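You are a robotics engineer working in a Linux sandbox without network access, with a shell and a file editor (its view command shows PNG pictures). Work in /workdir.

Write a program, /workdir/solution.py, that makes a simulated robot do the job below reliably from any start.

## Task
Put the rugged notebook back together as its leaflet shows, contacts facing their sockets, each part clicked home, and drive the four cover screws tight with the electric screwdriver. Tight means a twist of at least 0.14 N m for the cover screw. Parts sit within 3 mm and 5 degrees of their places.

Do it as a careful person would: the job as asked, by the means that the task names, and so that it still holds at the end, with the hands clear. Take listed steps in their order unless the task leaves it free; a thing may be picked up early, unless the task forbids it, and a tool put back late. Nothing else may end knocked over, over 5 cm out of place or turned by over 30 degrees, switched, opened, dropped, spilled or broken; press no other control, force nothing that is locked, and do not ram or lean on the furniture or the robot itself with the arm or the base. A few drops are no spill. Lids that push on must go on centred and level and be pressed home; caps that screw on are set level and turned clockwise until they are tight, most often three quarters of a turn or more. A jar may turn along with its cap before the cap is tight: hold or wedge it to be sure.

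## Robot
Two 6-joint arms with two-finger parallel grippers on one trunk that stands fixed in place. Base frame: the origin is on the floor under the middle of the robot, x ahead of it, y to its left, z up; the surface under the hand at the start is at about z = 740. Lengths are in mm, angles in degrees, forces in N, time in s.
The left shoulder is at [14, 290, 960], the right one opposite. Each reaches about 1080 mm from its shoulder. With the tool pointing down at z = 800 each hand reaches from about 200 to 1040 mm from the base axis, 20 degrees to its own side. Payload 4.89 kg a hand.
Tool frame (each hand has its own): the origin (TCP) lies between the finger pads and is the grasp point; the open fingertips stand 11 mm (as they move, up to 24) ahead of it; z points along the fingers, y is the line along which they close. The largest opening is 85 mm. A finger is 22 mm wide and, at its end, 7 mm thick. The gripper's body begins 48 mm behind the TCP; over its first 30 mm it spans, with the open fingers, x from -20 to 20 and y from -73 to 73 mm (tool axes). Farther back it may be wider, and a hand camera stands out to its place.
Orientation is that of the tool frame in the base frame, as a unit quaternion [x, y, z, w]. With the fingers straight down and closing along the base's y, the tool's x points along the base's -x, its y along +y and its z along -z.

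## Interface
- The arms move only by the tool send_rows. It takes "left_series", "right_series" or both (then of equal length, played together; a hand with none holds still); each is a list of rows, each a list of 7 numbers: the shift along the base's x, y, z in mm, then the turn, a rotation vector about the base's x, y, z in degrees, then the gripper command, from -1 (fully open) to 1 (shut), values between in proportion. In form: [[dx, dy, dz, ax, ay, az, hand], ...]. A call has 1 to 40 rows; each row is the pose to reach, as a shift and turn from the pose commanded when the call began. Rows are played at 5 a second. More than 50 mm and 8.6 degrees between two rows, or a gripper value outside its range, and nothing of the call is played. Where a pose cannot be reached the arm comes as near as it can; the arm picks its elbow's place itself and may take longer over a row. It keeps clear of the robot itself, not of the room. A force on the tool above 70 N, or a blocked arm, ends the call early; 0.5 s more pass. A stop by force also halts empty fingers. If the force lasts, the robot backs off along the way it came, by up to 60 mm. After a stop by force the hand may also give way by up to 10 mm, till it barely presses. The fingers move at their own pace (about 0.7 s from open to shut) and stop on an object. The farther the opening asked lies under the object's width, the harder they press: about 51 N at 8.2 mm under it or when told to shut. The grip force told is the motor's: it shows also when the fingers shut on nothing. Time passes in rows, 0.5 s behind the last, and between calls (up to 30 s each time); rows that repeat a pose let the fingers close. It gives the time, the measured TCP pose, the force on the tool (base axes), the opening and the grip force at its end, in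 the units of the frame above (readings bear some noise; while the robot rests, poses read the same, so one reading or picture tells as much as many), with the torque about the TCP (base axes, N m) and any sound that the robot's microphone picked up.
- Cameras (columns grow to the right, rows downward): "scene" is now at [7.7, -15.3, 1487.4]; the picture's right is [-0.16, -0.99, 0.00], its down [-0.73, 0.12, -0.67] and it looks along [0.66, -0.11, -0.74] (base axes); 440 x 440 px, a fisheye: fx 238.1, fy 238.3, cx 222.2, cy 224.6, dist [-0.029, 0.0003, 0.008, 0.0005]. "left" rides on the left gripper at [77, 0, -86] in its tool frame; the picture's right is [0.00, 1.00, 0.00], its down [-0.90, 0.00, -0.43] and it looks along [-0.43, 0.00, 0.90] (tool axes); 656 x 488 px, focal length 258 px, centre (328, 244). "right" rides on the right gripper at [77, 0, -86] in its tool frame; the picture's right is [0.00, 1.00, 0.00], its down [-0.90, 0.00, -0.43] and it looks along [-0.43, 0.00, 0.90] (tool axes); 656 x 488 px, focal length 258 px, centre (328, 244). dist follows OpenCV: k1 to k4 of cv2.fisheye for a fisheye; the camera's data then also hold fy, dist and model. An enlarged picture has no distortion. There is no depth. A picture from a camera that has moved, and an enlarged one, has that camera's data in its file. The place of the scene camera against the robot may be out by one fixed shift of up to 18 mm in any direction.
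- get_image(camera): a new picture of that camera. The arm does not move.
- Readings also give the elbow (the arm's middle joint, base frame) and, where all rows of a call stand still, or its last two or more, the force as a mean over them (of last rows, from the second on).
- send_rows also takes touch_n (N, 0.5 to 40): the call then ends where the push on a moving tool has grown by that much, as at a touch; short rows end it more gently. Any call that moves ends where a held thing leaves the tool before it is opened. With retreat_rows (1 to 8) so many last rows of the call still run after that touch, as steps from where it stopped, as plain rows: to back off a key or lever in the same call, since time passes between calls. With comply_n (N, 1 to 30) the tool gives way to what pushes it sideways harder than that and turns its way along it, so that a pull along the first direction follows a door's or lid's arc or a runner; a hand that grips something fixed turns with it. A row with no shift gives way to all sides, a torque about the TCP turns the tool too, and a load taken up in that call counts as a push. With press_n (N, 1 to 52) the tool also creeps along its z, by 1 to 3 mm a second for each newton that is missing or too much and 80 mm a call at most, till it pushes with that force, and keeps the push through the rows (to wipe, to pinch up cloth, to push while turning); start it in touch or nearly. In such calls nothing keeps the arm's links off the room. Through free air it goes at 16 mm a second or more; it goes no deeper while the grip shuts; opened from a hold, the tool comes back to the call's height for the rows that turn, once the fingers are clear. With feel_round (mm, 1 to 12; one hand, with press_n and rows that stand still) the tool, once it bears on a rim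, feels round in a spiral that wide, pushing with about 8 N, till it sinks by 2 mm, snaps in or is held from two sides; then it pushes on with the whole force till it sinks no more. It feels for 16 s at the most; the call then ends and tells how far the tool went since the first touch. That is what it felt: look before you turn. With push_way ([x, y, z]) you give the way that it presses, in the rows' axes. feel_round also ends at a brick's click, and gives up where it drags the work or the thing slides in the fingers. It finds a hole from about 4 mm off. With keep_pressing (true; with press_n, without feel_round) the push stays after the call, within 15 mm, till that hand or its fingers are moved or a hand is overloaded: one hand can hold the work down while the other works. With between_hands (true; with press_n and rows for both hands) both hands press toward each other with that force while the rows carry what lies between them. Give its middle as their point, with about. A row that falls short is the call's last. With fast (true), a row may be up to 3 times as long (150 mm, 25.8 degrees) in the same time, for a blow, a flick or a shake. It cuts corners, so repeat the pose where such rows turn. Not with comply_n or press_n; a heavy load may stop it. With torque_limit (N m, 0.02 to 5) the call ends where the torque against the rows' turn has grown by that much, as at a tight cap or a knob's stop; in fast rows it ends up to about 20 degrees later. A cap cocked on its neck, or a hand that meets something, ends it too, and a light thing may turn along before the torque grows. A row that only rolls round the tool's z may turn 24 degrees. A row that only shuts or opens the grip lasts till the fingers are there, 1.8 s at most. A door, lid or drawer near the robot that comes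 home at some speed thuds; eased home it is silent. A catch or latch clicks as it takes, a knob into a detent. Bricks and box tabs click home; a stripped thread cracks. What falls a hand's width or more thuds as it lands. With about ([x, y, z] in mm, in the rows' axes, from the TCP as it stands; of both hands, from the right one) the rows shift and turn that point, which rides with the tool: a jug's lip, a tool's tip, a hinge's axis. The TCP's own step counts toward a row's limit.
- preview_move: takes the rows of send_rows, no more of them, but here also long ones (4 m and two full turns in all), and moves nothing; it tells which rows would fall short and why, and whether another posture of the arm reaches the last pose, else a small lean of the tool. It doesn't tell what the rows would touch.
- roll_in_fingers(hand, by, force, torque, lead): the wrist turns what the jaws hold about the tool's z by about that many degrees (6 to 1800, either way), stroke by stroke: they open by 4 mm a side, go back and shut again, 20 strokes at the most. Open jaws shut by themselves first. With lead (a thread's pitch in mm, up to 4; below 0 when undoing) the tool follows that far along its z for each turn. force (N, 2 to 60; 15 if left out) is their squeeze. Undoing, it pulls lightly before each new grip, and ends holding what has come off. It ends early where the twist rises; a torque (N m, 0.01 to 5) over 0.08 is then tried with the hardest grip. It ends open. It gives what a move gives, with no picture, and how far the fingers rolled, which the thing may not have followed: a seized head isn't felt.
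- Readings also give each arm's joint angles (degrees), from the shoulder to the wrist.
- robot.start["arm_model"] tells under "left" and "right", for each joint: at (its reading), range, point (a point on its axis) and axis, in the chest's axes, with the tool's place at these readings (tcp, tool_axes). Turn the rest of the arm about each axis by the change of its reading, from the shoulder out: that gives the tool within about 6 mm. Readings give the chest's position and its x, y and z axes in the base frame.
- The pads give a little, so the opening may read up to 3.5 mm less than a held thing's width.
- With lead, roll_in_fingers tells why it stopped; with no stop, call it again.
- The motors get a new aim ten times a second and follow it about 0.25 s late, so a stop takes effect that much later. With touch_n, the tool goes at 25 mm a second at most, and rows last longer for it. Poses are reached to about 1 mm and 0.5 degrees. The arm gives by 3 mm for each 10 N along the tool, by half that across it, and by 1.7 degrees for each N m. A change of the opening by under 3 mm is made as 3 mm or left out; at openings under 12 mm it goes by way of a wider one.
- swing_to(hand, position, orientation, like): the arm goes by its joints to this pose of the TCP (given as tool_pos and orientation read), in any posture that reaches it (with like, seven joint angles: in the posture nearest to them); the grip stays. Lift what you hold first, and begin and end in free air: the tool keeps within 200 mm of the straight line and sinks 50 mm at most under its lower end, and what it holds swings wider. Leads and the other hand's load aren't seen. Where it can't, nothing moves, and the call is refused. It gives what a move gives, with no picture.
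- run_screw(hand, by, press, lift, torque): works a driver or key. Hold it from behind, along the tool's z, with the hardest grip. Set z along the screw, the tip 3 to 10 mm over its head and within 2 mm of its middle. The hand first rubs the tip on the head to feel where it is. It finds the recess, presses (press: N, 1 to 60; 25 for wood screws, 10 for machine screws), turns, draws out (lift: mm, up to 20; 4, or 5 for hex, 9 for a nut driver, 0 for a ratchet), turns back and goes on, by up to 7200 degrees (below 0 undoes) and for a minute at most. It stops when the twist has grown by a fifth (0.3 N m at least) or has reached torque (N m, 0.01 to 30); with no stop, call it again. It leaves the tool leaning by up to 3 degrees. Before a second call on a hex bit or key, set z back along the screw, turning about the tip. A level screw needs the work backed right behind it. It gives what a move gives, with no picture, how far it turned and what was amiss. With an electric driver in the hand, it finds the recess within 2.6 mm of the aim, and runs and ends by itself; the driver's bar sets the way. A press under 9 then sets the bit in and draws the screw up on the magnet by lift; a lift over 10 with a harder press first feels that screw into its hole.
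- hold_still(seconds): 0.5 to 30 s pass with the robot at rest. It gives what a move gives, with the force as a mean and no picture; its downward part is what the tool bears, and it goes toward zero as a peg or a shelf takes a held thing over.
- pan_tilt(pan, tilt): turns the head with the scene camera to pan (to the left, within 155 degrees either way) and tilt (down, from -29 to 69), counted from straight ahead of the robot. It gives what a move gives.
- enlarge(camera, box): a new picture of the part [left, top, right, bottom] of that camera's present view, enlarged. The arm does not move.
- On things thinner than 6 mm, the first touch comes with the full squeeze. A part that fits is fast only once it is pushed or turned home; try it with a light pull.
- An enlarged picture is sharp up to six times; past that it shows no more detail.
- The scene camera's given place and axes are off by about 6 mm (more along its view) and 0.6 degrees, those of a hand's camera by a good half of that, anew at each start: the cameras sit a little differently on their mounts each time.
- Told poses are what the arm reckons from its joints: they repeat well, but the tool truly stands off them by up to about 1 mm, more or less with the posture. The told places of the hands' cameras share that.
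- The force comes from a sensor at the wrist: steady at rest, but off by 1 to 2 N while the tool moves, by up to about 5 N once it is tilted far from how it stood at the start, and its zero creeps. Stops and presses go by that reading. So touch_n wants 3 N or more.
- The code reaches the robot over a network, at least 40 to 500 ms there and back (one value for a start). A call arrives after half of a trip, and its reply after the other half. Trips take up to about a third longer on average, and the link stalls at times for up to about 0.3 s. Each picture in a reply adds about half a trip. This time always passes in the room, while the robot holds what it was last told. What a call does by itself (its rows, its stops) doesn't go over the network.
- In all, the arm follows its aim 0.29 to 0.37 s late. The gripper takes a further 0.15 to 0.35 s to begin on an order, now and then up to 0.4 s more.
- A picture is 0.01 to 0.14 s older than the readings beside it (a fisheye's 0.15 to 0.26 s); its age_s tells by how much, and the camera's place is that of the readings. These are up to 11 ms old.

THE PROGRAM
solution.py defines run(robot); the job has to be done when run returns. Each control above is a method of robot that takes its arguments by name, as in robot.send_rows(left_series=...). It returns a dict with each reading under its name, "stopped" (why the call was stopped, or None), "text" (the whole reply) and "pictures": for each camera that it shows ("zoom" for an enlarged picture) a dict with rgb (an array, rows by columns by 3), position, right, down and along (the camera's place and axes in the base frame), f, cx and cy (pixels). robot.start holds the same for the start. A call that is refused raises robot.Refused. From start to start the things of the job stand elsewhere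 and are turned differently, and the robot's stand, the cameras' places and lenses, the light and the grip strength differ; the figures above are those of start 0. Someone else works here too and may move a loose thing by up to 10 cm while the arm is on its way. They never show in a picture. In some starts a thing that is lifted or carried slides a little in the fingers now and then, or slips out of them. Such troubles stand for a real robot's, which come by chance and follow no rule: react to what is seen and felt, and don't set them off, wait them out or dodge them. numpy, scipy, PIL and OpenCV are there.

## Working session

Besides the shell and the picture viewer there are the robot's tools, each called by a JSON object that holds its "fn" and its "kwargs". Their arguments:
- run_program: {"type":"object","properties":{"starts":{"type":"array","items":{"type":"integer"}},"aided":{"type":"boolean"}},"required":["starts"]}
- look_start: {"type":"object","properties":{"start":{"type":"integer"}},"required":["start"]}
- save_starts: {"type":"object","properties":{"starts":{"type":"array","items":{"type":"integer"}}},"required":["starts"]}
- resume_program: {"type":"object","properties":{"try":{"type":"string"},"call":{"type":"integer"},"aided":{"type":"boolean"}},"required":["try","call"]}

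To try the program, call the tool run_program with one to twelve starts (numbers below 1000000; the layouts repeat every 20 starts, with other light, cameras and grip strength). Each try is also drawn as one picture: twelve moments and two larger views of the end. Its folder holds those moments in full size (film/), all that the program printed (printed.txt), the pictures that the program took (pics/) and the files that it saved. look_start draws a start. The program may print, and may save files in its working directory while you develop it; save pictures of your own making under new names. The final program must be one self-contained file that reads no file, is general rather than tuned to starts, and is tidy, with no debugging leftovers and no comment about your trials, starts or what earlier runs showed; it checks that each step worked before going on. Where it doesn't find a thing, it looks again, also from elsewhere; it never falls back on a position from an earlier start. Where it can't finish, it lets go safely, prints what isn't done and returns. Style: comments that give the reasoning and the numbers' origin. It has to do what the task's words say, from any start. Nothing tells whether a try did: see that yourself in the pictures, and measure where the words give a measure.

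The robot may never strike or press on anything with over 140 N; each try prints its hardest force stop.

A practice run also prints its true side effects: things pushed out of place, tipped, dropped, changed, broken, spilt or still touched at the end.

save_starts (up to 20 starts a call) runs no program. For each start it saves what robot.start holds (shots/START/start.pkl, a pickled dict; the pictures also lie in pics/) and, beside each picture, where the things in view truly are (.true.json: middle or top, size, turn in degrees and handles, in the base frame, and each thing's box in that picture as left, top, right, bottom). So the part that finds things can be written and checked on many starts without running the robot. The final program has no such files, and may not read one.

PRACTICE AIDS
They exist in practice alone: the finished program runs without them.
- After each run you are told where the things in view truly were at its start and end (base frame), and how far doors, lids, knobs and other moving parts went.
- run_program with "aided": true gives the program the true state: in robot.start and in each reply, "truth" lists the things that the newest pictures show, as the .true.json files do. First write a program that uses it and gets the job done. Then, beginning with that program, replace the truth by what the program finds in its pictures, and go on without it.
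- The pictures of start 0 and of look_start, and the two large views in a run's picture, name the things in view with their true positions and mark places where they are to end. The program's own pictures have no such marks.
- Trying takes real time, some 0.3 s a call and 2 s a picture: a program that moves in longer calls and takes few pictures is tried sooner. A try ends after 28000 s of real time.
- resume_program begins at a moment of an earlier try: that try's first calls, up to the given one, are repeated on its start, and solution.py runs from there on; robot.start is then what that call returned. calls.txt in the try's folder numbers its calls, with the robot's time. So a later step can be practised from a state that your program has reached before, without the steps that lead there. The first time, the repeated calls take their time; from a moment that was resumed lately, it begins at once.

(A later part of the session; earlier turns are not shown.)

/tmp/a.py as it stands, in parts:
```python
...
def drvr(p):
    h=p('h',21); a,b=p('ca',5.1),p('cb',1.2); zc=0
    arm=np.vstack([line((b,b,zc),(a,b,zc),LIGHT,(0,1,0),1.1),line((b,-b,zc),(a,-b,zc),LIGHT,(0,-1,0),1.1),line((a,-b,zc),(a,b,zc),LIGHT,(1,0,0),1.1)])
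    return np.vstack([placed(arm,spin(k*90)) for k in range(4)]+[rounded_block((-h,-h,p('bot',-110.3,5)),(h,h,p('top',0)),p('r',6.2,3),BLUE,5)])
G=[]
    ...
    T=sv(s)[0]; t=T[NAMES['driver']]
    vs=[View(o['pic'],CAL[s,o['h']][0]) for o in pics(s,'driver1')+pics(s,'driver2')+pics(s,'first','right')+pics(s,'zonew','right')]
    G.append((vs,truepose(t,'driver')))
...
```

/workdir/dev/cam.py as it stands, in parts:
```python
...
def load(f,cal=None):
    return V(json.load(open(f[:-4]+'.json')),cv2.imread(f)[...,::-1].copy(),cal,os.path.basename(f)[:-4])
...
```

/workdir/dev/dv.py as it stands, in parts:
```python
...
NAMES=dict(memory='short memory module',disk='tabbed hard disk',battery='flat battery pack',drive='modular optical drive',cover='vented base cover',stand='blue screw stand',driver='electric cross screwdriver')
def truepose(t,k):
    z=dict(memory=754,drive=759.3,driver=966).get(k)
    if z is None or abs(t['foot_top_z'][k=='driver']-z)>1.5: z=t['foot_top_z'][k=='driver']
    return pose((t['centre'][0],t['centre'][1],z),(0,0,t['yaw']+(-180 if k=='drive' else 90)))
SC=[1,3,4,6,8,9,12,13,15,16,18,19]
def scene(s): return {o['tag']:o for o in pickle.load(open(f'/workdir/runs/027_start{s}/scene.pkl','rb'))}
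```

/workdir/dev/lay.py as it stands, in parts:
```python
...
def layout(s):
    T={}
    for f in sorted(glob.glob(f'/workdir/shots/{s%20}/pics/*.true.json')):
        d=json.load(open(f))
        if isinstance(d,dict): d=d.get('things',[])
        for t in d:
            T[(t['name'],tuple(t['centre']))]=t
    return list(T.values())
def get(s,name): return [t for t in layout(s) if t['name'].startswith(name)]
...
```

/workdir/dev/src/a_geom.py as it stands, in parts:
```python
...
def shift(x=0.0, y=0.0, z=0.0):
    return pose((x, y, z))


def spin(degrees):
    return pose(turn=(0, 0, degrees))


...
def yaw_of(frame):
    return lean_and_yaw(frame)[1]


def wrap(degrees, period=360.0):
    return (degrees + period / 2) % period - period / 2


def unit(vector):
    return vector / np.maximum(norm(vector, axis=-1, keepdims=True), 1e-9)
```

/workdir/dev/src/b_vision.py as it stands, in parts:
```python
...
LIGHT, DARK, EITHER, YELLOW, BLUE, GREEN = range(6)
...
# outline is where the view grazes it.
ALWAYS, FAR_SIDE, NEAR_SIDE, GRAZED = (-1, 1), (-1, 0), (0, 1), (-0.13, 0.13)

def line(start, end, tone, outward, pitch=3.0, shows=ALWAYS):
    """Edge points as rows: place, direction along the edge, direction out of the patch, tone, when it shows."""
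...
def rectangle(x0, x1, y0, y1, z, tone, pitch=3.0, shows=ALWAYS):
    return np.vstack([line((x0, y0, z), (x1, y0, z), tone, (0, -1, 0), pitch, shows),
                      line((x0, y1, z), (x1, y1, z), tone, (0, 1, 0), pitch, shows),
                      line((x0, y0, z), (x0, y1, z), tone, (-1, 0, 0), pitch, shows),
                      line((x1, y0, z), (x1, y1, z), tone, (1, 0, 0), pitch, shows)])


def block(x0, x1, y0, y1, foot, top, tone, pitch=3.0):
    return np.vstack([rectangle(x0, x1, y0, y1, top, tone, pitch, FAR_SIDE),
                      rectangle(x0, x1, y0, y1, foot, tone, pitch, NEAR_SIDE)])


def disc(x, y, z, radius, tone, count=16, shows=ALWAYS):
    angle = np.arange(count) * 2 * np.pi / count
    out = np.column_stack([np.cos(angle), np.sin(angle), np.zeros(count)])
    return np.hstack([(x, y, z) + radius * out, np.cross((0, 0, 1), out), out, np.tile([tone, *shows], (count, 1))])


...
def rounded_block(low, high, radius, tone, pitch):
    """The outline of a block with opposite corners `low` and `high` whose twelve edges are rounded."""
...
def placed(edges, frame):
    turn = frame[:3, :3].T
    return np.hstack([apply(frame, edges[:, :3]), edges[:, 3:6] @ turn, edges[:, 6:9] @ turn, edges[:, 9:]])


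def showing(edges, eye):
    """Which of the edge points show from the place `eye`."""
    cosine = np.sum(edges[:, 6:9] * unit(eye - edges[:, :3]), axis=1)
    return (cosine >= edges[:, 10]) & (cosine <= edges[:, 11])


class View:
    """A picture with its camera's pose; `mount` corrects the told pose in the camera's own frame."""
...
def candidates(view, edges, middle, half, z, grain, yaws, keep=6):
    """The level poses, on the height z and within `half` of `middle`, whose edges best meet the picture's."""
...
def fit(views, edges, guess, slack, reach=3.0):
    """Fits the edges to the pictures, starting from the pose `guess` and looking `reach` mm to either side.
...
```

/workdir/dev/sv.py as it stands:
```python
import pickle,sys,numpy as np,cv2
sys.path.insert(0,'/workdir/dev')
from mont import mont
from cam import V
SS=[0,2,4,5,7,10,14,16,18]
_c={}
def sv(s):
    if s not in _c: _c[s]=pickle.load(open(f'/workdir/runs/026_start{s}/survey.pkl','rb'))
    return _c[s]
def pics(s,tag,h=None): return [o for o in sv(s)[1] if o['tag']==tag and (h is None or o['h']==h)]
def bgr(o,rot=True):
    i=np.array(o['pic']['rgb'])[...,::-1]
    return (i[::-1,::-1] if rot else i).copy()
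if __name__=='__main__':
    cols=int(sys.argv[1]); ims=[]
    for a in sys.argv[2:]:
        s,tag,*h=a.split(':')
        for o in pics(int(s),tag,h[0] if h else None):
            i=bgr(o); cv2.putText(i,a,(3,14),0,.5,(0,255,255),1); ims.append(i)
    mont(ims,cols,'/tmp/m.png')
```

View /tmp/m.png

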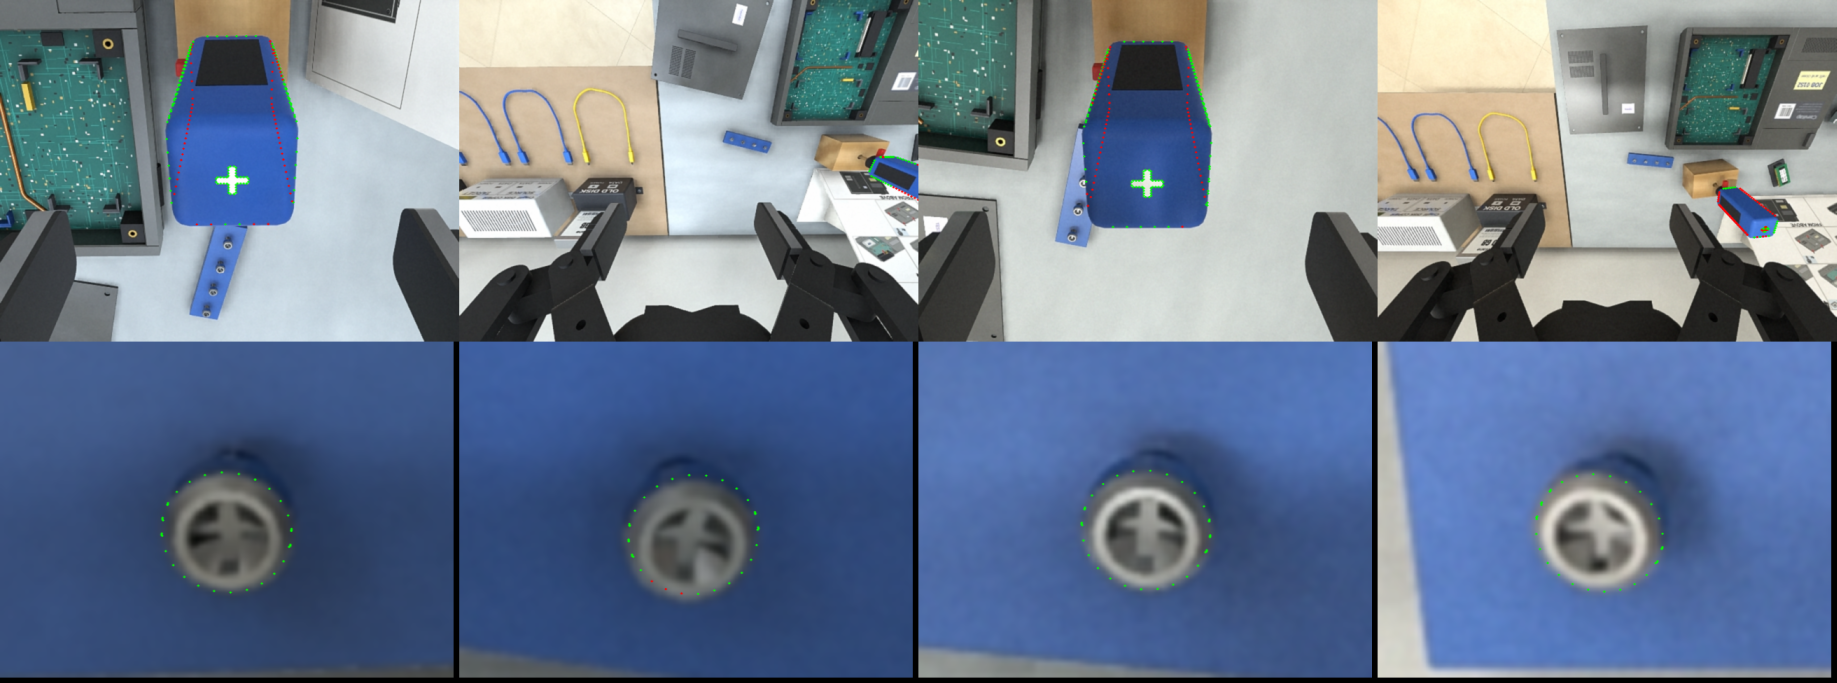

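```bash
cd /workdir; python3 - <<'E'
p='dev/src/b_vision.py'; s=open(p).read()
s=s.replace('''    cosine = np.sum(edges[:, 6:9] * unit(eye - edges[:, :3]), axis=1)
''','''    sight = eye - edges[:, :3]
    sight -= edges[:, 3:6] * np.sum(sight * edges[:, 3:6], axis=1, keepdims=True)
    cosine = np.sum(edges[:, 6:9] * unit(sight), axis=1)
''').replace("(-1, 1), (-1, 0), (0, 1), (-0.13, 0.13)","(-2, 2), (-2, 0), (0, 2), (-0.13, 0.13)")
open(p,'w').write(s)
E
sed -i '/^def screw/,$d' /tmp/a.py; sed -i "s/+pics(s,'first','right')+pics(s,'zonew','right')/+pics(s,'zonew','right')/; s/p('top',0)/p('top',0,.1)/; s/-110.3,5/-107.3,5/" /tmp/a.py; python3 /tmp/a.py
cat > dev/src/c_models.py <<'E'


# ----------------------------------------------------------------------------------------------
# The things of the job. Sizes are in mm, measured in close pictures. Each thing's frame has its
# origin in the middle of its underside and, once it is fitted, the same axes as the notebook's.
# ----------------------------------------------------------------------------------------------

TABLE = 740.0    # the height of the table top, from the task

# The notebook lies belly up. Its origin is on the table under the middle of the bay, with y
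# toward the optical drive's slot.
DECK = 40.0      # its belly, and the top of the fitted cover
HOLES = [(98, 83), (98, -83), (-98, 83), (-98, -83)]    # the brass nuts that take the screws
NUT_HEIGHT = 37.3
NUT = np.vstack([disc(0, 0, 0, 3.8, YELLOW), disc(0, 0, 0, 1.9, DARK, 12)])
DECK_EDGES = np.vstack([
    rectangle(13.7, 46.1, 122.8, 158.1, 40.4, LIGHT),             # the barcode sticker
    rectangle(-48.1, -13.9, 139.8, 200.3, 40.4, LIGHT),           # the job note
    rectangle(-108.5, 108.5, -93.5, 93.5, 39.3, DARK, 10)])       # the rim of the bay
NOTEBOOK_EDGES = np.vstack([DECK_EDGES] + [disc(x, y, NUT_HEIGHT, 3.8, YELLOW) for x, y in HOLES])

MEMORY_EDGES = np.vstack([
    rectangle(-33.9, 33.9, -15, 15, 2, GREEN)[23:],               # the board, but for its row of contacts
    line((-31.8, -12.2, 2), (31.8, -12.2, 2), YELLOW, (0, 1, 0)),  # the contacts' inner end
    rectangle(-22.1, 22.1, -5.6, 7.6, 3.5, LIGHT, 2)])            # the label
DISK_EDGES = np.vstack([
    rectangle(-34.2, 34.2, -49.2, 49.2, 7, EITHER, 6),            # the bright metal case
    rectangle(-29.1, 29.1, -35.9, 44.2, 7, LIGHT),                # the label, set back from the plug
    block(-1.85, 1.85, -13.6, 13.6, 7, 18.6, BLUE, 2)])           # the tab
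BATTERY_EDGES = np.vstack([
    block(-26.9, 26.9, -64.9, 64.9, 0.4, 16.3, DARK, 4),
    rectangle(-27.2, -20.9, 27.9, 50.1, 17.1, YELLOW, 1.5)])      # the contact patch
DRIVE_EDGES = np.vstack([
    rectangle(24.5, 51.4, -49.5, 21.5, 12.3, YELLOW),             # the laser warning
    rectangle(-51.7, -31.6, -32.7, 33.4, 12.3, EITHER, 4),        # the white label
    line((-64, -65.2, 12.3), (64, -65.2, 12.3), EITHER, (0, -1, 0), 6),
    line((-64, -65, 12.3), (-64, 60, 12.3), EITHER, (-1, 0, 0), 6),
    line((64, -65, 12.3), (64, 60, 12.3), EITHER, (1, 0, 0), 6),
    line((-64, 73, 22.3), (64, 73, 22.3), DARK, (0, 1, 0), 4, FAR_SIDE),    # the black bezel
    line((-64, 73, 0.3), (64, 73, 0.3), DARK, (0, 1, 0), 4, NEAR_SIDE),
    line((-64, 63, 22.3), (64, 63, 22.3), DARK, (0, -1, 0), 4, FAR_SIDE),
    line((-64, 63, 12.3), (64, 63, 12.3), DARK, (0, -1, 0), 4, NEAR_SIDE)])
COVER_EDGES = np.vstack([
    rectangle(-108.1, 108.1, -93.1, 93.1, 3, EITHER, 8),
    rectangle(40.05, 62.45, 40, 70.4, 3, LIGHT, 2),               # the test sticker
    rectangle(-42, -20, -74.8, -21.9, 3, DARK),                   # the two vents
    rectangle(-70, -48, -74.8, -21.9, 3, DARK)] + [disc(x, y, 3, 3.1, EITHER, 8) for x, y in HOLES])

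STAND_EDGES = block(-15, 15, -61, 61, 0, 10, BLUE)
STAND_HOLES = [(0, y, 4) for y in (45, 15, -15, -45)]    # where the screws' tips rest
# A screw's origin is its tip. It is 16 long with a head of 9 by 4, which shows as a grey disc on the stand's blue.
SCREW_LENGTH = 16.0
SCREW_ON_BLUE = disc(0, 0, 15.5, 4.45, YELLOW, 24)

# The driver's origin is the white cross on the end of its handle, with the bit 220 below it.
DRIVER_LENGTH = 220.0
CROSS_ARM = np.vstack([line((1.2, 1.2, 0), (5.1, 1.2, 0), LIGHT, (0, 1, 0), 1.1),
                       line((1.2, -1.2, 0), (5.1, -1.2, 0), LIGHT, (0, -1, 0), 1.1),
                       line((5.1, -1.2, 0), (5.1, 1.2, 0), LIGHT, (1, 0, 0), 1.1)])
DRIVER_EDGES = np.vstack([placed(CROSS_ARM, spin(turn)) for turn in (0, 90, 180, 270)]
                         + [rounded_block((-21, -21, -107), (21, 21, 0), 6.3, BLUE, 4)])
E
cat > /tmp/b.py <<'E'
exec(open('/workdir/dev/dv.py').read())
from lay import layout
CAL=pickle.load(open('/workdir/dev/cal.pkl','rb'))
MOD=dict(memory=MEMORY_EDGES,disk=DISK_EDGES,battery=BATTERY_EDGES,drive=DRIVE_EDGES,cover=COVER_EDGES,stand=STAND_EDGES,driver=DRIVER_EDGES,nb=NOTEBOOK_EDGES)
NAMES['nb']='rugged notebook'
def test(k,v,T,mid,half,grain,slack):
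    E=MOD[k]; r=norm(E[:,:2],axis=1).max(); step=np.degrees(1.6*grain/r); per=dict(stand=180,driver=90).get(k,360)
    t0=time.time(); cs=candidates(v,E,mid,half,T[2,3],grain,np.linspace(0,per,int(per/step),endpoint=False),8); t1=time.time()
    fs=[fit([v],E,c,slack,2*grain) for c in cs]
    good=lambda f: norm(f.position[:2]-T[:2,3])<35 and abs(wrap(yaw_of(f.pose)-yaw_of(T),per))<8
    q=lambda f:f.score*min(1,f.seen/.8)
    g=max([q(f) for f in fs if good(f)] or [0]); b=max([q(f) for f in fs if not good(f)] or [0])
    return g,b,t1-t0,time.time()-t1
res={}
for s in SC:
    S=scene(s); T={t['name']:t for o in S.values() for t in o['truth']}; T.update({t['name']:t for t in layout(s)})
    N=np.array(T['rugged notebook']['centre'][:2],float) if 'rugged notebook' in T else None
    if N is None: continue
    for k,tag,off,half,grain in(('nb','wide',None,260,3),('driver','back',(200,-60),170,1.5),('memory','left',(50,300),230,1.5),('disk','left',(50,300),230,1.5),('battery','left',(50,300),230,2),('drive','left',(50,300),230,2),('cover','right',(50,-320),200,2.5),('stand','right',(50,-320),230,2)):
        if NAMES[k] not in T: continue
        P=truepose(T[NAMES[k]],k)
        if k=='nb': P=P@shift(0,-65)
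        res.setdefault(k,[]).append((s,*test(k,View(S[tag]['pic'],np.eye(4)),P,(600,0) if off is None else N+off,half,grain,[5,5,8,.5,.5,5])))
for k,r in res.items():
    r=np.array(r); print(k,'t',r[:,3:].mean(0)); print('  ',r[:,0].astype(int)); print('  good',r[:,1]); print('  bad ',r[:,2])
E
time python3 /tmp/b.py
```

```text
h=20.99  ca=5.11  cb=1.20  bot=-107.45(±0.4)  top=-0.04  r=6.24
 mean off [-0.38 -0.09  0.6  -0.04 -0.29  0.15] sd [0.58 0.48 0.45 0.12 0.08 0.31]
 scores [0.89 0.89 0.91 0.93 0.89 0.77 1.   0.86 0.82 1.   1.   0.95 0.89 0.89 0.9  0.89 0.88 0.88 0.89 0.88 0.64 0.95 1.   0.29 0.97 1.   0.18]
908
nb t [0.61 0.07]
   [ 1  3  4  8  9 12 13 16 18 19]
  good [0.91 0.99 0.93 0.96 1.   0.91 0.98 0.91 0.88 0.99]
  bad  [0.51 0.56 0.53 0.54 0.57 0.52 0.55 0.49 0.46 0.56]
driver t [0.17 0.14]
   [ 1  3  4  8  9 12 13 16 19]
  good [0.79 0.8  0.   0.78 0.86 0.94 0.72 0.   0.78]
  bad  [0.   0.   0.57 0.55 0.36 0.   0.4  0.58 0.6 ]
memory t [0.47 0.05]
   [ 1  3  4  8  9 12 13 16 18 19]
  good [0.98 0.94 0.97 0.98 0.89 0.82 0.95 0.94 0.9  0.98]
  bad  [0.79 0.83 0.81 0.8  0.69 0.82 0.8  0.79 0.8  0.81]
disk t [0.75 0.05]
   [ 1  3  4  8  9 12 13 16 18 19]
  good [0.83 0.8  0.79 0.88 0.85 0.81 0.85 0.84 0.   0.85]
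  bad  [0.67 0.75 0.71 0.83 0.72 0.69 0.74 0.78 0.41 0.72]
battery t [0.37 0.05]
   [ 1  3  4  8  9 12 13 16 18 19]
  good [0.95 0.96 0.95 0.96 0.88 0.98 0.98 0.96 0.89 0.98]
  bad  [0.66 0.66 0.66 0.66 0.51 0.7  0.68 0.66 0.68 0.7 ]
drive t [0.58 0.06]
   [ 1  3  4  8  9 12 13 16 18 19]
  good [0.88 0.92 0.91 0.91 0.86 0.86 0.91 0.9  0.92 0.87]
  bad  [0.39 0.27 0.41 0.52 0.41 0.38 0.36 0.4  0.47 0.32]
cover t [0.39 0.06]
   [ 1  3  4  8  9 12 13 16 18 19]
  good [0.9  0.9  0.94 0.86 0.85 0.83 0.83 0.95 0.83 0.94]
  bad  [0.49 0.38 0.44 0.47 0.44 0.49 0.51 0.54 0.47 0.5 ]
stand t [0.14 0.05]
   [ 1  3  4  9 13 16 19]
  good [0.53 0.85 0.85 0.59 0.83 0.9  0.9 ]
  bad  [0.   0.5  0.69 0.4  0.62 0.37 0.98]
real	0m40.176s
user	0m38.113s
sys	0m1.030s
```

```bash
cd /workdir; cat runs/02[345]_start3/log.txt | grep -iE "twist|recess|amiss|turned" | cut -c1-420 | head -8; echo; cat runs/01[0123]_start3/log.txt | grep -iE "snap|press" | cut -c1-330 | head -8; echo; grep -E "press_n" runs/013_start3/calls.txt | cut -c1-260 | head -3;  grep -E "run_screw" runs/025_start3/calls.txt | cut -c1-260 | head -3; cat runs/0*/log.txt | grep -i "left the tool" | cut -c1-300 | head -2; python3 - <<'E'
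import pickle
for s in(0,7,13):
    st=pickle.load(open(f'/workdir/shots/{s}/start.pkl','rb')); print([st['arm_model'][h]['point'][0] for h in('left','right')],st['left_tool_pos'],st['right_tool_pos'],st['head pan, tilt'])
E
```

```text
drive t 350.6 right [587.6, -51.3, 977.0] [-0.1, 0.2, 1.6] F [0.1, 0.1, -6.2] T [0.02, -0.01, 0.09] w 42.2 g 49.1 | the twist has grown ['heard: click', 'turned: 0.0']
drive t 384.3 right [587.2, -217.2, 977.1] [-0.2, 0.1, 1.8] F [-0.3, 0.1, -6.0] T [0.0, -0.07, 0.08] w 42.2 g 48.9 | the twist has grown ['heard: click', 'turned: 0.0']
twist t 392.9 right [588.2, -215.9, 976.9] [-0.5, 0.4, 2.6] F [-9.1, -2.0, 22.7] T [-0.01, 0.29, 1.84] w 42.2 g 49.6 |  
twist t 394.1 right [588.1, -216.0, 977.0] [-0.5, 0.4, 1.9] F [-1.6, -1.3, 15.9] T [-0.06, 0.19, 2.47] w 42.2 g 49.3 |  
twist t 395.3 right [587.2, -216.1, 976.9] [-0.3, 0.0, 0.9] F [-1.7, 1.9, 15.6] T [-0.16, 0.15, 2.81] w 42.6 g 50.1 |  
twist t 396.6 right [587.1, -216.9, 976.7] [-0.2, -0.1, 1.4] F [-1.0, -0.1, 15.8] T [-0.02, 0.09, -0.03] w 42.9 g 49.6 |  
drive t 455.7 right [589.9, -216.7, 977.0] [-0.2, 0.8, 4.5] F [0.0, 0.1, -6.3] T [0.03, -0.02, 0.1] w 42.2 g 49.5 | the twist has grown ['heard: click, click, click', 'turned: 0.0']

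press 10 t 21.0 left [438.4, -78.3, 785.0] [-0.3, 0.1, -0.2] F [-1.3, -0.7, 9.7] T [-0.03, 0.04, -0.01] w 30.0 g 48.9 |  
press 25 t 23.4 left [438.4, -78.6, 784.9] [-0.3, -0.0, -0.2] F [-4.6, 2.0, 24.1] T [0.02, 0.09, -0.01] w 30.0 g 49.4 |  
press 40 t 25.7 left [438.0, -78.4, 783.7] [-0.3, -0.1, -0.2] F [-7.3, 5.0, 37.3] T [0.14, 0.11, 0.0] w 30.0 g 49.0 |  ['heard: snap']
press 50 t 28.1 left [437.9, -78.4, 783.6] [-0.2, -0.1, -0.2] F [-9.3, 7.4, 48.9] T [0.18, 0.19, 0.0] w 30.0 g 49.1 |  
press 10 t 54.9 left [439.7, -165.1, 790.9] [-0.2, 0.2, 90.2] F [-1.4, 1.5, 9.8] T [0.15, 0.04, -0.01] w 0.0 g 39.9 |  
press 25 t 57.3 left [439.6, -165.2, 790.8] [-0.4, 0.2, 90.1] F [-4.5, 5.0, 25.0] T [0.28, 0.07, 0.01] w 0.0 g 39.9 |  
press 40 t 59.7 left [439.7, -165.3, 790.8] [-0.6, 0.2, 90.2] F [-7.8, 9.2, 40.5] T [0.34, 0.08, 0.0] w 0.0 g 40.1 |  
press 50 t 62.0 left [439.7, -165.4, 790.7] [-0.6, 0.2, 90.0] F [-9.7, 11.1, 49.6] T [0.44, 0.09, 0.02] w 0.0 g 39.9 |  

183 350.6 s run_screw
193 384.3 s run_screw
212 455.7 s run_screw
 t 46.1 left [439.6, -165.1, 859.9] [-0.3, -0.2, 89.7] F [0.3, 0.3, -0.7] T [-0.03, 0.04, -0.01] w 0.0 g 39.8 | stopped in row 16 (left hand): the held thing left the tool; 
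 t 67.3 left [370.7, 268.1, 839.5] [0.1, -0.2, 63.5] F [0.6, -0.5, -0.8] T [0.08, 0.08, -0.01] w 44.8 g 0.1 | stopped in row 4 (left hand): the held thing left the tool;  
[[60.0, 420.0, 0.0], [60.0, -420.0, 0.0]] [590.6, 91.6, 1016.4] [554.1, -399.8, 987.6] [-9.3, 47.8]
[[60.0, 420.0, 0.0], [60.0, -420.0, 0.0]] [680.8, 434.8, 992.2] [542.1, -142.1, 1002.1] [13.8, 63.4]
[[60.0, 420.0, 0.0], [60.0, -420.0, 0.0]] [549.8, 111.1, 1037.5] [629.1, -368.7, 1041.1] [-0.6, 44.7]
```

```bash
cd /workdir; ls; ls dev dev/src; cat dev/src/a_geom.py; cat dev/src/b_vision.py
```

```text
dev
pics
runs
shots
solution.py
start0
dev:
__pycache__
ba.py
ba2.py
cal.pkl
cam.py
crop.py
dv.py
lay.py
lib.py
mont.py
obs.pkl
refine.py
src
sv.py
t_cal.py

dev/src:
a_geom.py
b_vision.py
c_models.py
import itertools

import cv2
import numpy as np
from scipy.spatial.transform import Rotation

# ----------------------------------------------------------------------------------------------
# Rigid poses, as 4 x 4 matrices (mm, degrees)
# ----------------------------------------------------------------------------------------------

inv = np.linalg.inv
norm = np.linalg.norm


def pose(position=(0, 0, 0), turn=(0, 0, 0)):
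    """The pose at `position`, turned by the rotation vector `turn`."""
    result = np.eye(4)
    result[:3, :3] = cv2.Rodrigues(np.radians(np.asarray(turn, float)))[0]
    result[:3, 3] = position
    return result


def shift(x=0.0, y=0.0, z=0.0):
    return pose((x, y, z))


def spin(degrees):
    return pose(turn=(0, 0, degrees))


def moved_to(frame, position):
    result = frame.copy()
    result[:3, 3] = position
    return result


def apply(frame, points):
    return np.asarray(points, float) @ frame[:3, :3].T + frame[:3, 3]


def rotation_vector(frame):
    return Rotation.from_matrix(frame[:3, :3]).as_rotvec(degrees=True)


def lean_and_yaw(frame):
    """Splits a turn into a yaw about the vertical and then a lean about a level axis."""
    up = frame[:3, 2]
    axis = np.cross((0, 0, 1), up)
    lean = axis / max(norm(axis), 1e-9) * np.degrees(np.arctan2(norm(axis), up[2]))
    level = pose(turn=-lean) @ frame
    return lean, np.degrees(np.arctan2(level[1, 0], level[0, 0]))


def tilt_of(frame):
    return norm(lean_and_yaw(frame)[0])


def yaw_of(frame):
    return lean_and_yaw(frame)[1]


def wrap(degrees, period=360.0):
    return (degrees + period / 2) % period - period / 2


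def unit(vector):
    return vector / np.maximum(norm(vector, axis=-1, keepdims=True), 1e-9)


# ----------------------------------------------------------------------------------------------
# Seeing: every thing is a set of edges, found coarsely in a view from above and then fitted
# ----------------------------------------------------------------------------------------------

# An edge is told by the colour difference across it (weights of red, green and blue), which
# holds up under any light far better than the colours themselves.
LIGHT, DARK, EITHER, YELLOW, BLUE, GREEN = range(6)
TONES = np.array([[1 / 3, 1 / 3, 1 / 3], [-1 / 3, -1 / 3, -1 / 3], [1 / 3, 1 / 3, 1 / 3],
                  [0.5, 0.5, -1], [-0.75, -0.25, 1], [-1, 1, 0]], np.float32)
BLACK_LEVEL = 25.0    # added to the brightness that a step is divided by, so that grain in shadows counts little
FAINTEST = 0.06       # the least relative step that counts as an edge


# When an edge shows, as bounds on the cosine between its outward direction and the way to the camera.
# A block's outline is its top edge on the far side and its foot on the near side; a round wall's
# outline is where the view grazes it.
ALWAYS, FAR_SIDE, NEAR_SIDE, GRAZED = (-2, 2), (-2, 0), (0, 2), (-0.13, 0.13)


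def line(start, end, tone, outward, pitch=3.0, shows=ALWAYS):
    """Edge points as rows: place, direction along the edge, direction out of the patch, tone, when it shows."""
    start, end = np.asarray(start, float), np.asarray(end, float)
    count = max(2, int(round(norm(end - start) / pitch)))
    share = (np.arange(count)[:, None] + 0.5) / count
    rest = np.concatenate([unit(end - start), outward, [tone], shows])
    return np.hstack([start + share * (end - start), np.tile(rest, (count, 1))])


def rectangle(x0, x1, y0, y1, z, tone, pitch=3.0, shows=ALWAYS):
    return np.vstack([line((x0, y0, z), (x1, y0, z), tone, (0, -1, 0), pitch, shows),
                      line((x0, y1, z), (x1, y1, z), tone, (0, 1, 0), pitch, shows),
                      line((x0, y0, z), (x0, y1, z), tone, (-1, 0, 0), pitch, shows),
                      line((x1, y0, z), (x1, y1, z), tone, (1, 0, 0), pitch, shows)])


def block(x0, x1, y0, y1, foot, top, tone, pitch=3.0):
    return np.vstack([rectangle(x0, x1, y0, y1, top, tone, pitch, FAR_SIDE),
                      rectangle(x0, x1, y0, y1, foot, tone, pitch, NEAR_SIDE)])


def disc(x, y, z, radius, tone, count=16, shows=ALWAYS):
    angle = np.arange(count) * 2 * np.pi / count
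    out = np.column_stack([np.cos(angle), np.sin(angle), np.zeros(count)])
    return np.hstack([(x, y, z) + radius * out, np.cross((0, 0, 1), out), out, np.tile([tone, *shows], (count, 1))])


def rod(start, end, radius, tone, pitch, first=(1, 0, 0), second=(0, 1, 0), angles=range(0, 360, 15)):
    """The outline of a round wall about a line, over the angles from the direction `first` toward `second`."""
    outs = [np.cos(a) * np.array(first) + np.sin(a) * np.array(second) for a in np.radians(angles)]
    return np.vstack([line(start + radius * out, end + radius * out, tone, out, pitch, GRAZED) for out in outs])


def rounded_block(low, high, radius, tone, pitch):
    """The outline of a block with opposite corners `low` and `high` whose twelve edges are rounded."""
    middle, half, axes = np.add(low, high) / 2, np.subtract(high, low) / 2 - radius, np.eye(3)
    parts = []
    for k in range(3):
        for first, second in itertools.product((axes[k - 1], -axes[k - 1]), (axes[k - 2], -axes[k - 2])):
            centre, along = middle + (first + second) * half, axes[k] * half
            parts.append(rod(centre - along, centre + along, radius, tone, pitch, first, second, range(0, 91, 15)))
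    return np.vstack(parts)


def placed(edges, frame):
    turn = frame[:3, :3].T
    return np.hstack([apply(frame, edges[:, :3]), edges[:, 3:6] @ turn, edges[:, 6:9] @ turn, edges[:, 9:]])


def showing(edges, eye):
    """Which of the edge points show from the place `eye`."""
    sight = eye - edges[:, :3]
    sight -= edges[:, 3:6] * np.sum(sight * edges[:, 3:6], axis=1, keepdims=True)
    cosine = np.sum(edges[:, 6:9] * unit(sight), axis=1)
    return (cosine >= edges[:, 10]) & (cosine <= edges[:, 11])


class View:
    """A picture with its camera's pose; `mount` corrects the told pose in the camera's own frame."""

    def __init__(self, picture, mount):
        self.image = cv2.GaussianBlur(np.asarray(picture["rgb"], np.float32), (0, 0), 0.7)
        axes = np.array([picture["right"], picture["down"], picture["along"]], float).T
        self.told = moved_to(np.eye(4), picture["position"])
        self.told[:3, :3] = Rotation.from_matrix(axes).as_matrix()
        self.camera = self.told @ mount
        self.focal = picture["f"]
        self.centre = np.array([picture["cx"], picture["cy"]]) - 0.5    # pixel centres count from 0

    def pixels(self, local):
        return self.centre + self.focal * local[..., :2] / np.maximum(local[..., 2:], 1.0)

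    def project(self, points):
        return self.pixels(apply(inv(self.camera), points))

    def inside(self, pixels, margin=3):
        height, width = self.image.shape[:2]
        return np.all((pixels >= margin) & (pixels <= (width - 1 - margin, height - 1 - margin)), axis=-1)

    def sample(self, pixels):
        pixels = pixels.astype(np.float32)
        return cv2.remap(self.image, pixels[..., 0], pixels[..., 1], cv2.INTER_LINEAR,
                         borderMode=cv2.BORDER_REPLICATE)

    def on_level(self, pixels, z):
        """Where the rays through these pixels meet the level plane at height z."""
        pixels = np.asarray(pixels, float)
        rays = np.concatenate([(pixels - self.centre) / self.focal, np.ones(pixels.shape[:-1] + (1,))], -1)
        rays = rays @ self.camera[:3, :3].T
        return self.camera[:3, 3] + rays * (z - self.camera[2, 3]) / np.minimum(rays[..., 2:], -1e-3)

    def from_above(self, middle, half, z, grain):
        """The square round `middle` on the level z, redrawn with rows along x and columns along y."""
        steps = np.arange(-round(half / grain), round(half / grain) + 1) * grain
        x, y = np.meshgrid(middle[0] + steps, middle[1] + steps, indexing="ij")
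        pixels = self.project(np.dstack([x, y, np.full(x.shape, z)]))
        size = grain * self.focal / norm(self.camera[:3, 3] - (middle[0], middle[1], z))
        smooth = cv2.GaussianBlur(self.image, (0, 0), max(0.3, 0.4 * size))    # against aliasing
        drawn = cv2.remap(smooth, *np.moveaxis(pixels.astype(np.float32), -1, 0), cv2.INTER_LINEAR,
                          borderMode=cv2.BORDER_REPLICATE)
        return drawn, self.inside(pixels), np.dstack([x, y])


def candidates(view, edges, middle, half, z, grain, yaws, keep=6):
    """The level poses, on the height z and within `half` of `middle`, whose edges best meet the picture's."""
    level = np.median(edges[:, 2])
    eye = view.camera[:3, 3] - (middle[0], middle[1], z)
    pad = int(np.ceil((norm(edges[:, :2], axis=1).max() + np.ptp(edges[:, 2])) / grain)) + 1
    drawn, seen, ground = view.from_above(middle, half + pad * grain, z + level, grain)
    brightness = cv2.blur(drawn.mean(2), (5, 5)) + BLACK_LEVEL
    directions, answers = 24, {}
    for tone in set(edges[:, 9].astype(int)):
        channel = drawn @ TONES[tone]
        fall = -np.dstack([cv2.Sobel(channel, cv2.CV_32F, 0, 1), cv2.Sobel(channel, cv2.CV_32F, 1, 0)]) / 4
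        steepness = norm(fall, axis=2) / brightness
        strength, fall = seen * steepness / (steepness + 2 * FAINTEST), unit(fall)
        for k in range(directions):
            angle = 2 * np.pi * k / directions
            match = fall @ np.float32([np.cos(angle), np.sin(angle)])
            match = np.abs(match) if tone == EITHER else np.maximum(match, 0)
            answers[tone, k] = cv2.GaussianBlur(np.float32(strength * match ** 4), (3, 3), 0)
    size = drawn.shape[0] - 2 * pad
    found = []
    for yaw in yaws:
        turned = placed(edges, spin(yaw))
        turned = turned[showing(turned, eye)]
        turned = turned[np.linspace(0, len(turned) - 1, min(len(turned), 140)).astype(int)]
        # Points above or below the drawn level appear shifted along the line of sight.
        flat = eye[:2] + (turned[:, :2] - eye[:2]) * (eye[2] - level) / (eye[2] - turned[:, 2:3])
        cells = np.clip(np.round(flat / grain).astype(int) + pad, 0, 2 * pad)
        ways = np.round(np.arctan2(turned[:, 7], turned[:, 6]) / (2 * np.pi) * directions).astype(int) % directions
        total = np.zeros((size, size), np.float32)
        for (row, column), way, tone in zip(cells, ways, turned[:, 9].astype(int)):
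            total += answers[tone, way][row:row + size, column:column + size]
        for _ in range(min(keep, 4)):
            _, best, _, (column, row) = cv2.minMaxLoc(total)
            found.append((best / len(turned), *ground[row + pad, column + pad], yaw))
            cv2.circle(total, (column, row), 4, 0, -1)
    chosen = []
    for _, x, y, yaw in sorted(found, reverse=True):
        if all(np.hypot(x - a, y - b) > 4 * grain or abs(wrap(yaw - c)) > 20 for a, b, c in chosen):
            chosen.append((x, y, yaw))
            if len(chosen) == keep:
                break
    return [pose((x, y, z), (0, 0, yaw)) for x, y, yaw in chosen]


def nearest_edges(view, local, reach):
    """For edge points given in the camera's frame: where the picture's edge is, within `reach` mm.

    Returns its pixel, the direction across it, the mm that a pixel spans there, whether the point
    is in the picture and whether an edge was met.
    """
    at = view.pixels(local[:, :3])
    along = unit(view.pixels(local[:, :3] + local[:, 3:6]) - at)
    across = along[:, ::-1] * (1, -1)
    across *= np.sign(np.sum(across * (view.pixels(local[:, :3] + local[:, 6:9]) - at), axis=1))[:, None]
    scale = np.maximum(local[:, 2], 1.0) / view.focal
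    span = np.maximum(reach / scale, 2.0)    # never less than two pixels
    half = int(min(np.ceil(np.median(span)), 40)) + 2
    offsets = np.arange(-half, half + 1)
    ladder = at[:, None] + offsets[None, :, None] * across[:, None]
    profile = sum(view.sample(ladder + side * along[:, None]) for side in (-1.2, 0, 1.2)) / 3
    tones = local[:, 9].astype(int)
    channel = np.einsum("nkc,nc->nk", profile, TONES[tones])
    fall = channel[:, :-2] - channel[:, 2:]
    fall[tones == EITHER] = np.abs(fall[tones == EITHER])
    strength = fall / (cv2.blur(profile.mean(2), (7, 1))[:, 1:-1] + BLACK_LEVEL)
    before, peak, after = fall[:, :-2], fall[:, 1:-1], fall[:, 2:]
    strength, offsets = strength[:, 1:-1], offsets[2:-2]
    merit = np.where((peak >= before) & (peak > after) & (strength > FAINTEST),
                     strength / (strength + 0.3) * np.exp(-(offsets / span[:, None]) ** 2), 0)
    rows, best = np.arange(len(at)), merit.argmax(1)
    before, peak, after = before[rows, best], peak[rows, best], after[rows, best]
    offset = offsets[best] + 0.5 * (before - after) / np.minimum(before - 2 * peak + after, -1e-6)
    visible = view.inside(at) & (local[:, 2] > 20) & showing(local, np.zeros(3))
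    met = visible & (merit[rows, best] > 0)
    return at + np.where(met, offset, 0)[:, None] * across, across, scale, visible, met


class Fit:
    """A fitted pose. `score` is the share of the edge points in view that lie on an edge, `seen` the share in view."""

    def __init__(self, frame, score, seen):
        self.pose, self.position, self.score, self.seen = frame, frame[:3, 3], score, seen


def fit(views, edges, guess, slack, reach=3.0):
    """Fits the edges to the pictures, starting from the pose `guess` and looking `reach` mm to either side.

    `slack` is how far the guess may be expected to be off: x, y, z in mm and three turns in
    degrees, in the thing's own frame.
    """
    slack, change = np.asarray(slack, float), np.zeros(6)
    to_cameras = [inv(view.camera) @ guess for view in views]

    def misses(values):
        points = apply(pose(values[:3], values[3:]), edges[:, :3])
        return np.concatenate([np.sum((view.pixels(apply(frame, points)) - at) * across, axis=1) * scale
                               for view, frame, (at, across, scale, _, _) in zip(views, to_cameras, found)])

    for stage in np.geomspace(reach, 0.5, 4 + 2 * int(reach > 2) + 2 * int(reach > 5)):
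        local = [placed(edges, frame @ pose(change[:3], change[3:])) for frame in to_cameras]
        found = [nearest_edges(view, points, stage) for view, points in zip(views, local)]
        scale, visible, met = (np.concatenate([each[k] for each in found]) for k in (2, 3, 4))
        miss = misses(change)
        slope = np.column_stack([(misses(change + 0.01 * step) - miss) / 0.01 for step in np.eye(6)])
        step = np.zeros(6)
        for width in (1.0, 0.7, 0.5, 0.4):
            weight = met / (1 + ((miss + slope @ step) / np.maximum(width * stage, 0.6 * scale)) ** 2) ** 2
            # Neighbouring points share their errors, so a picture counts as 30 points good to 0.2 mm.
            weight *= 30 * len(views) / max(met.sum(), 30) / max(0.2, 0.2 * stage) ** 2
            step = -np.linalg.solve(slope.T @ (slope * weight[:, None]) + np.diag(slack ** -2),
                                    slope.T @ (weight * miss) + change / slack ** 2)
        change += step
    on_edge = met & (np.abs(misses(change)) < np.maximum(0.45, 0.8 * scale))
    turned_to_camera = sum(showing(points, np.zeros(3)).sum() for points in local)
    return Fit(guess @ pose(change[:3], change[3:]), on_edge.sum() / max(visible.sum(), 1),
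               visible.sum() / max(turned_to_camera, 1))
```

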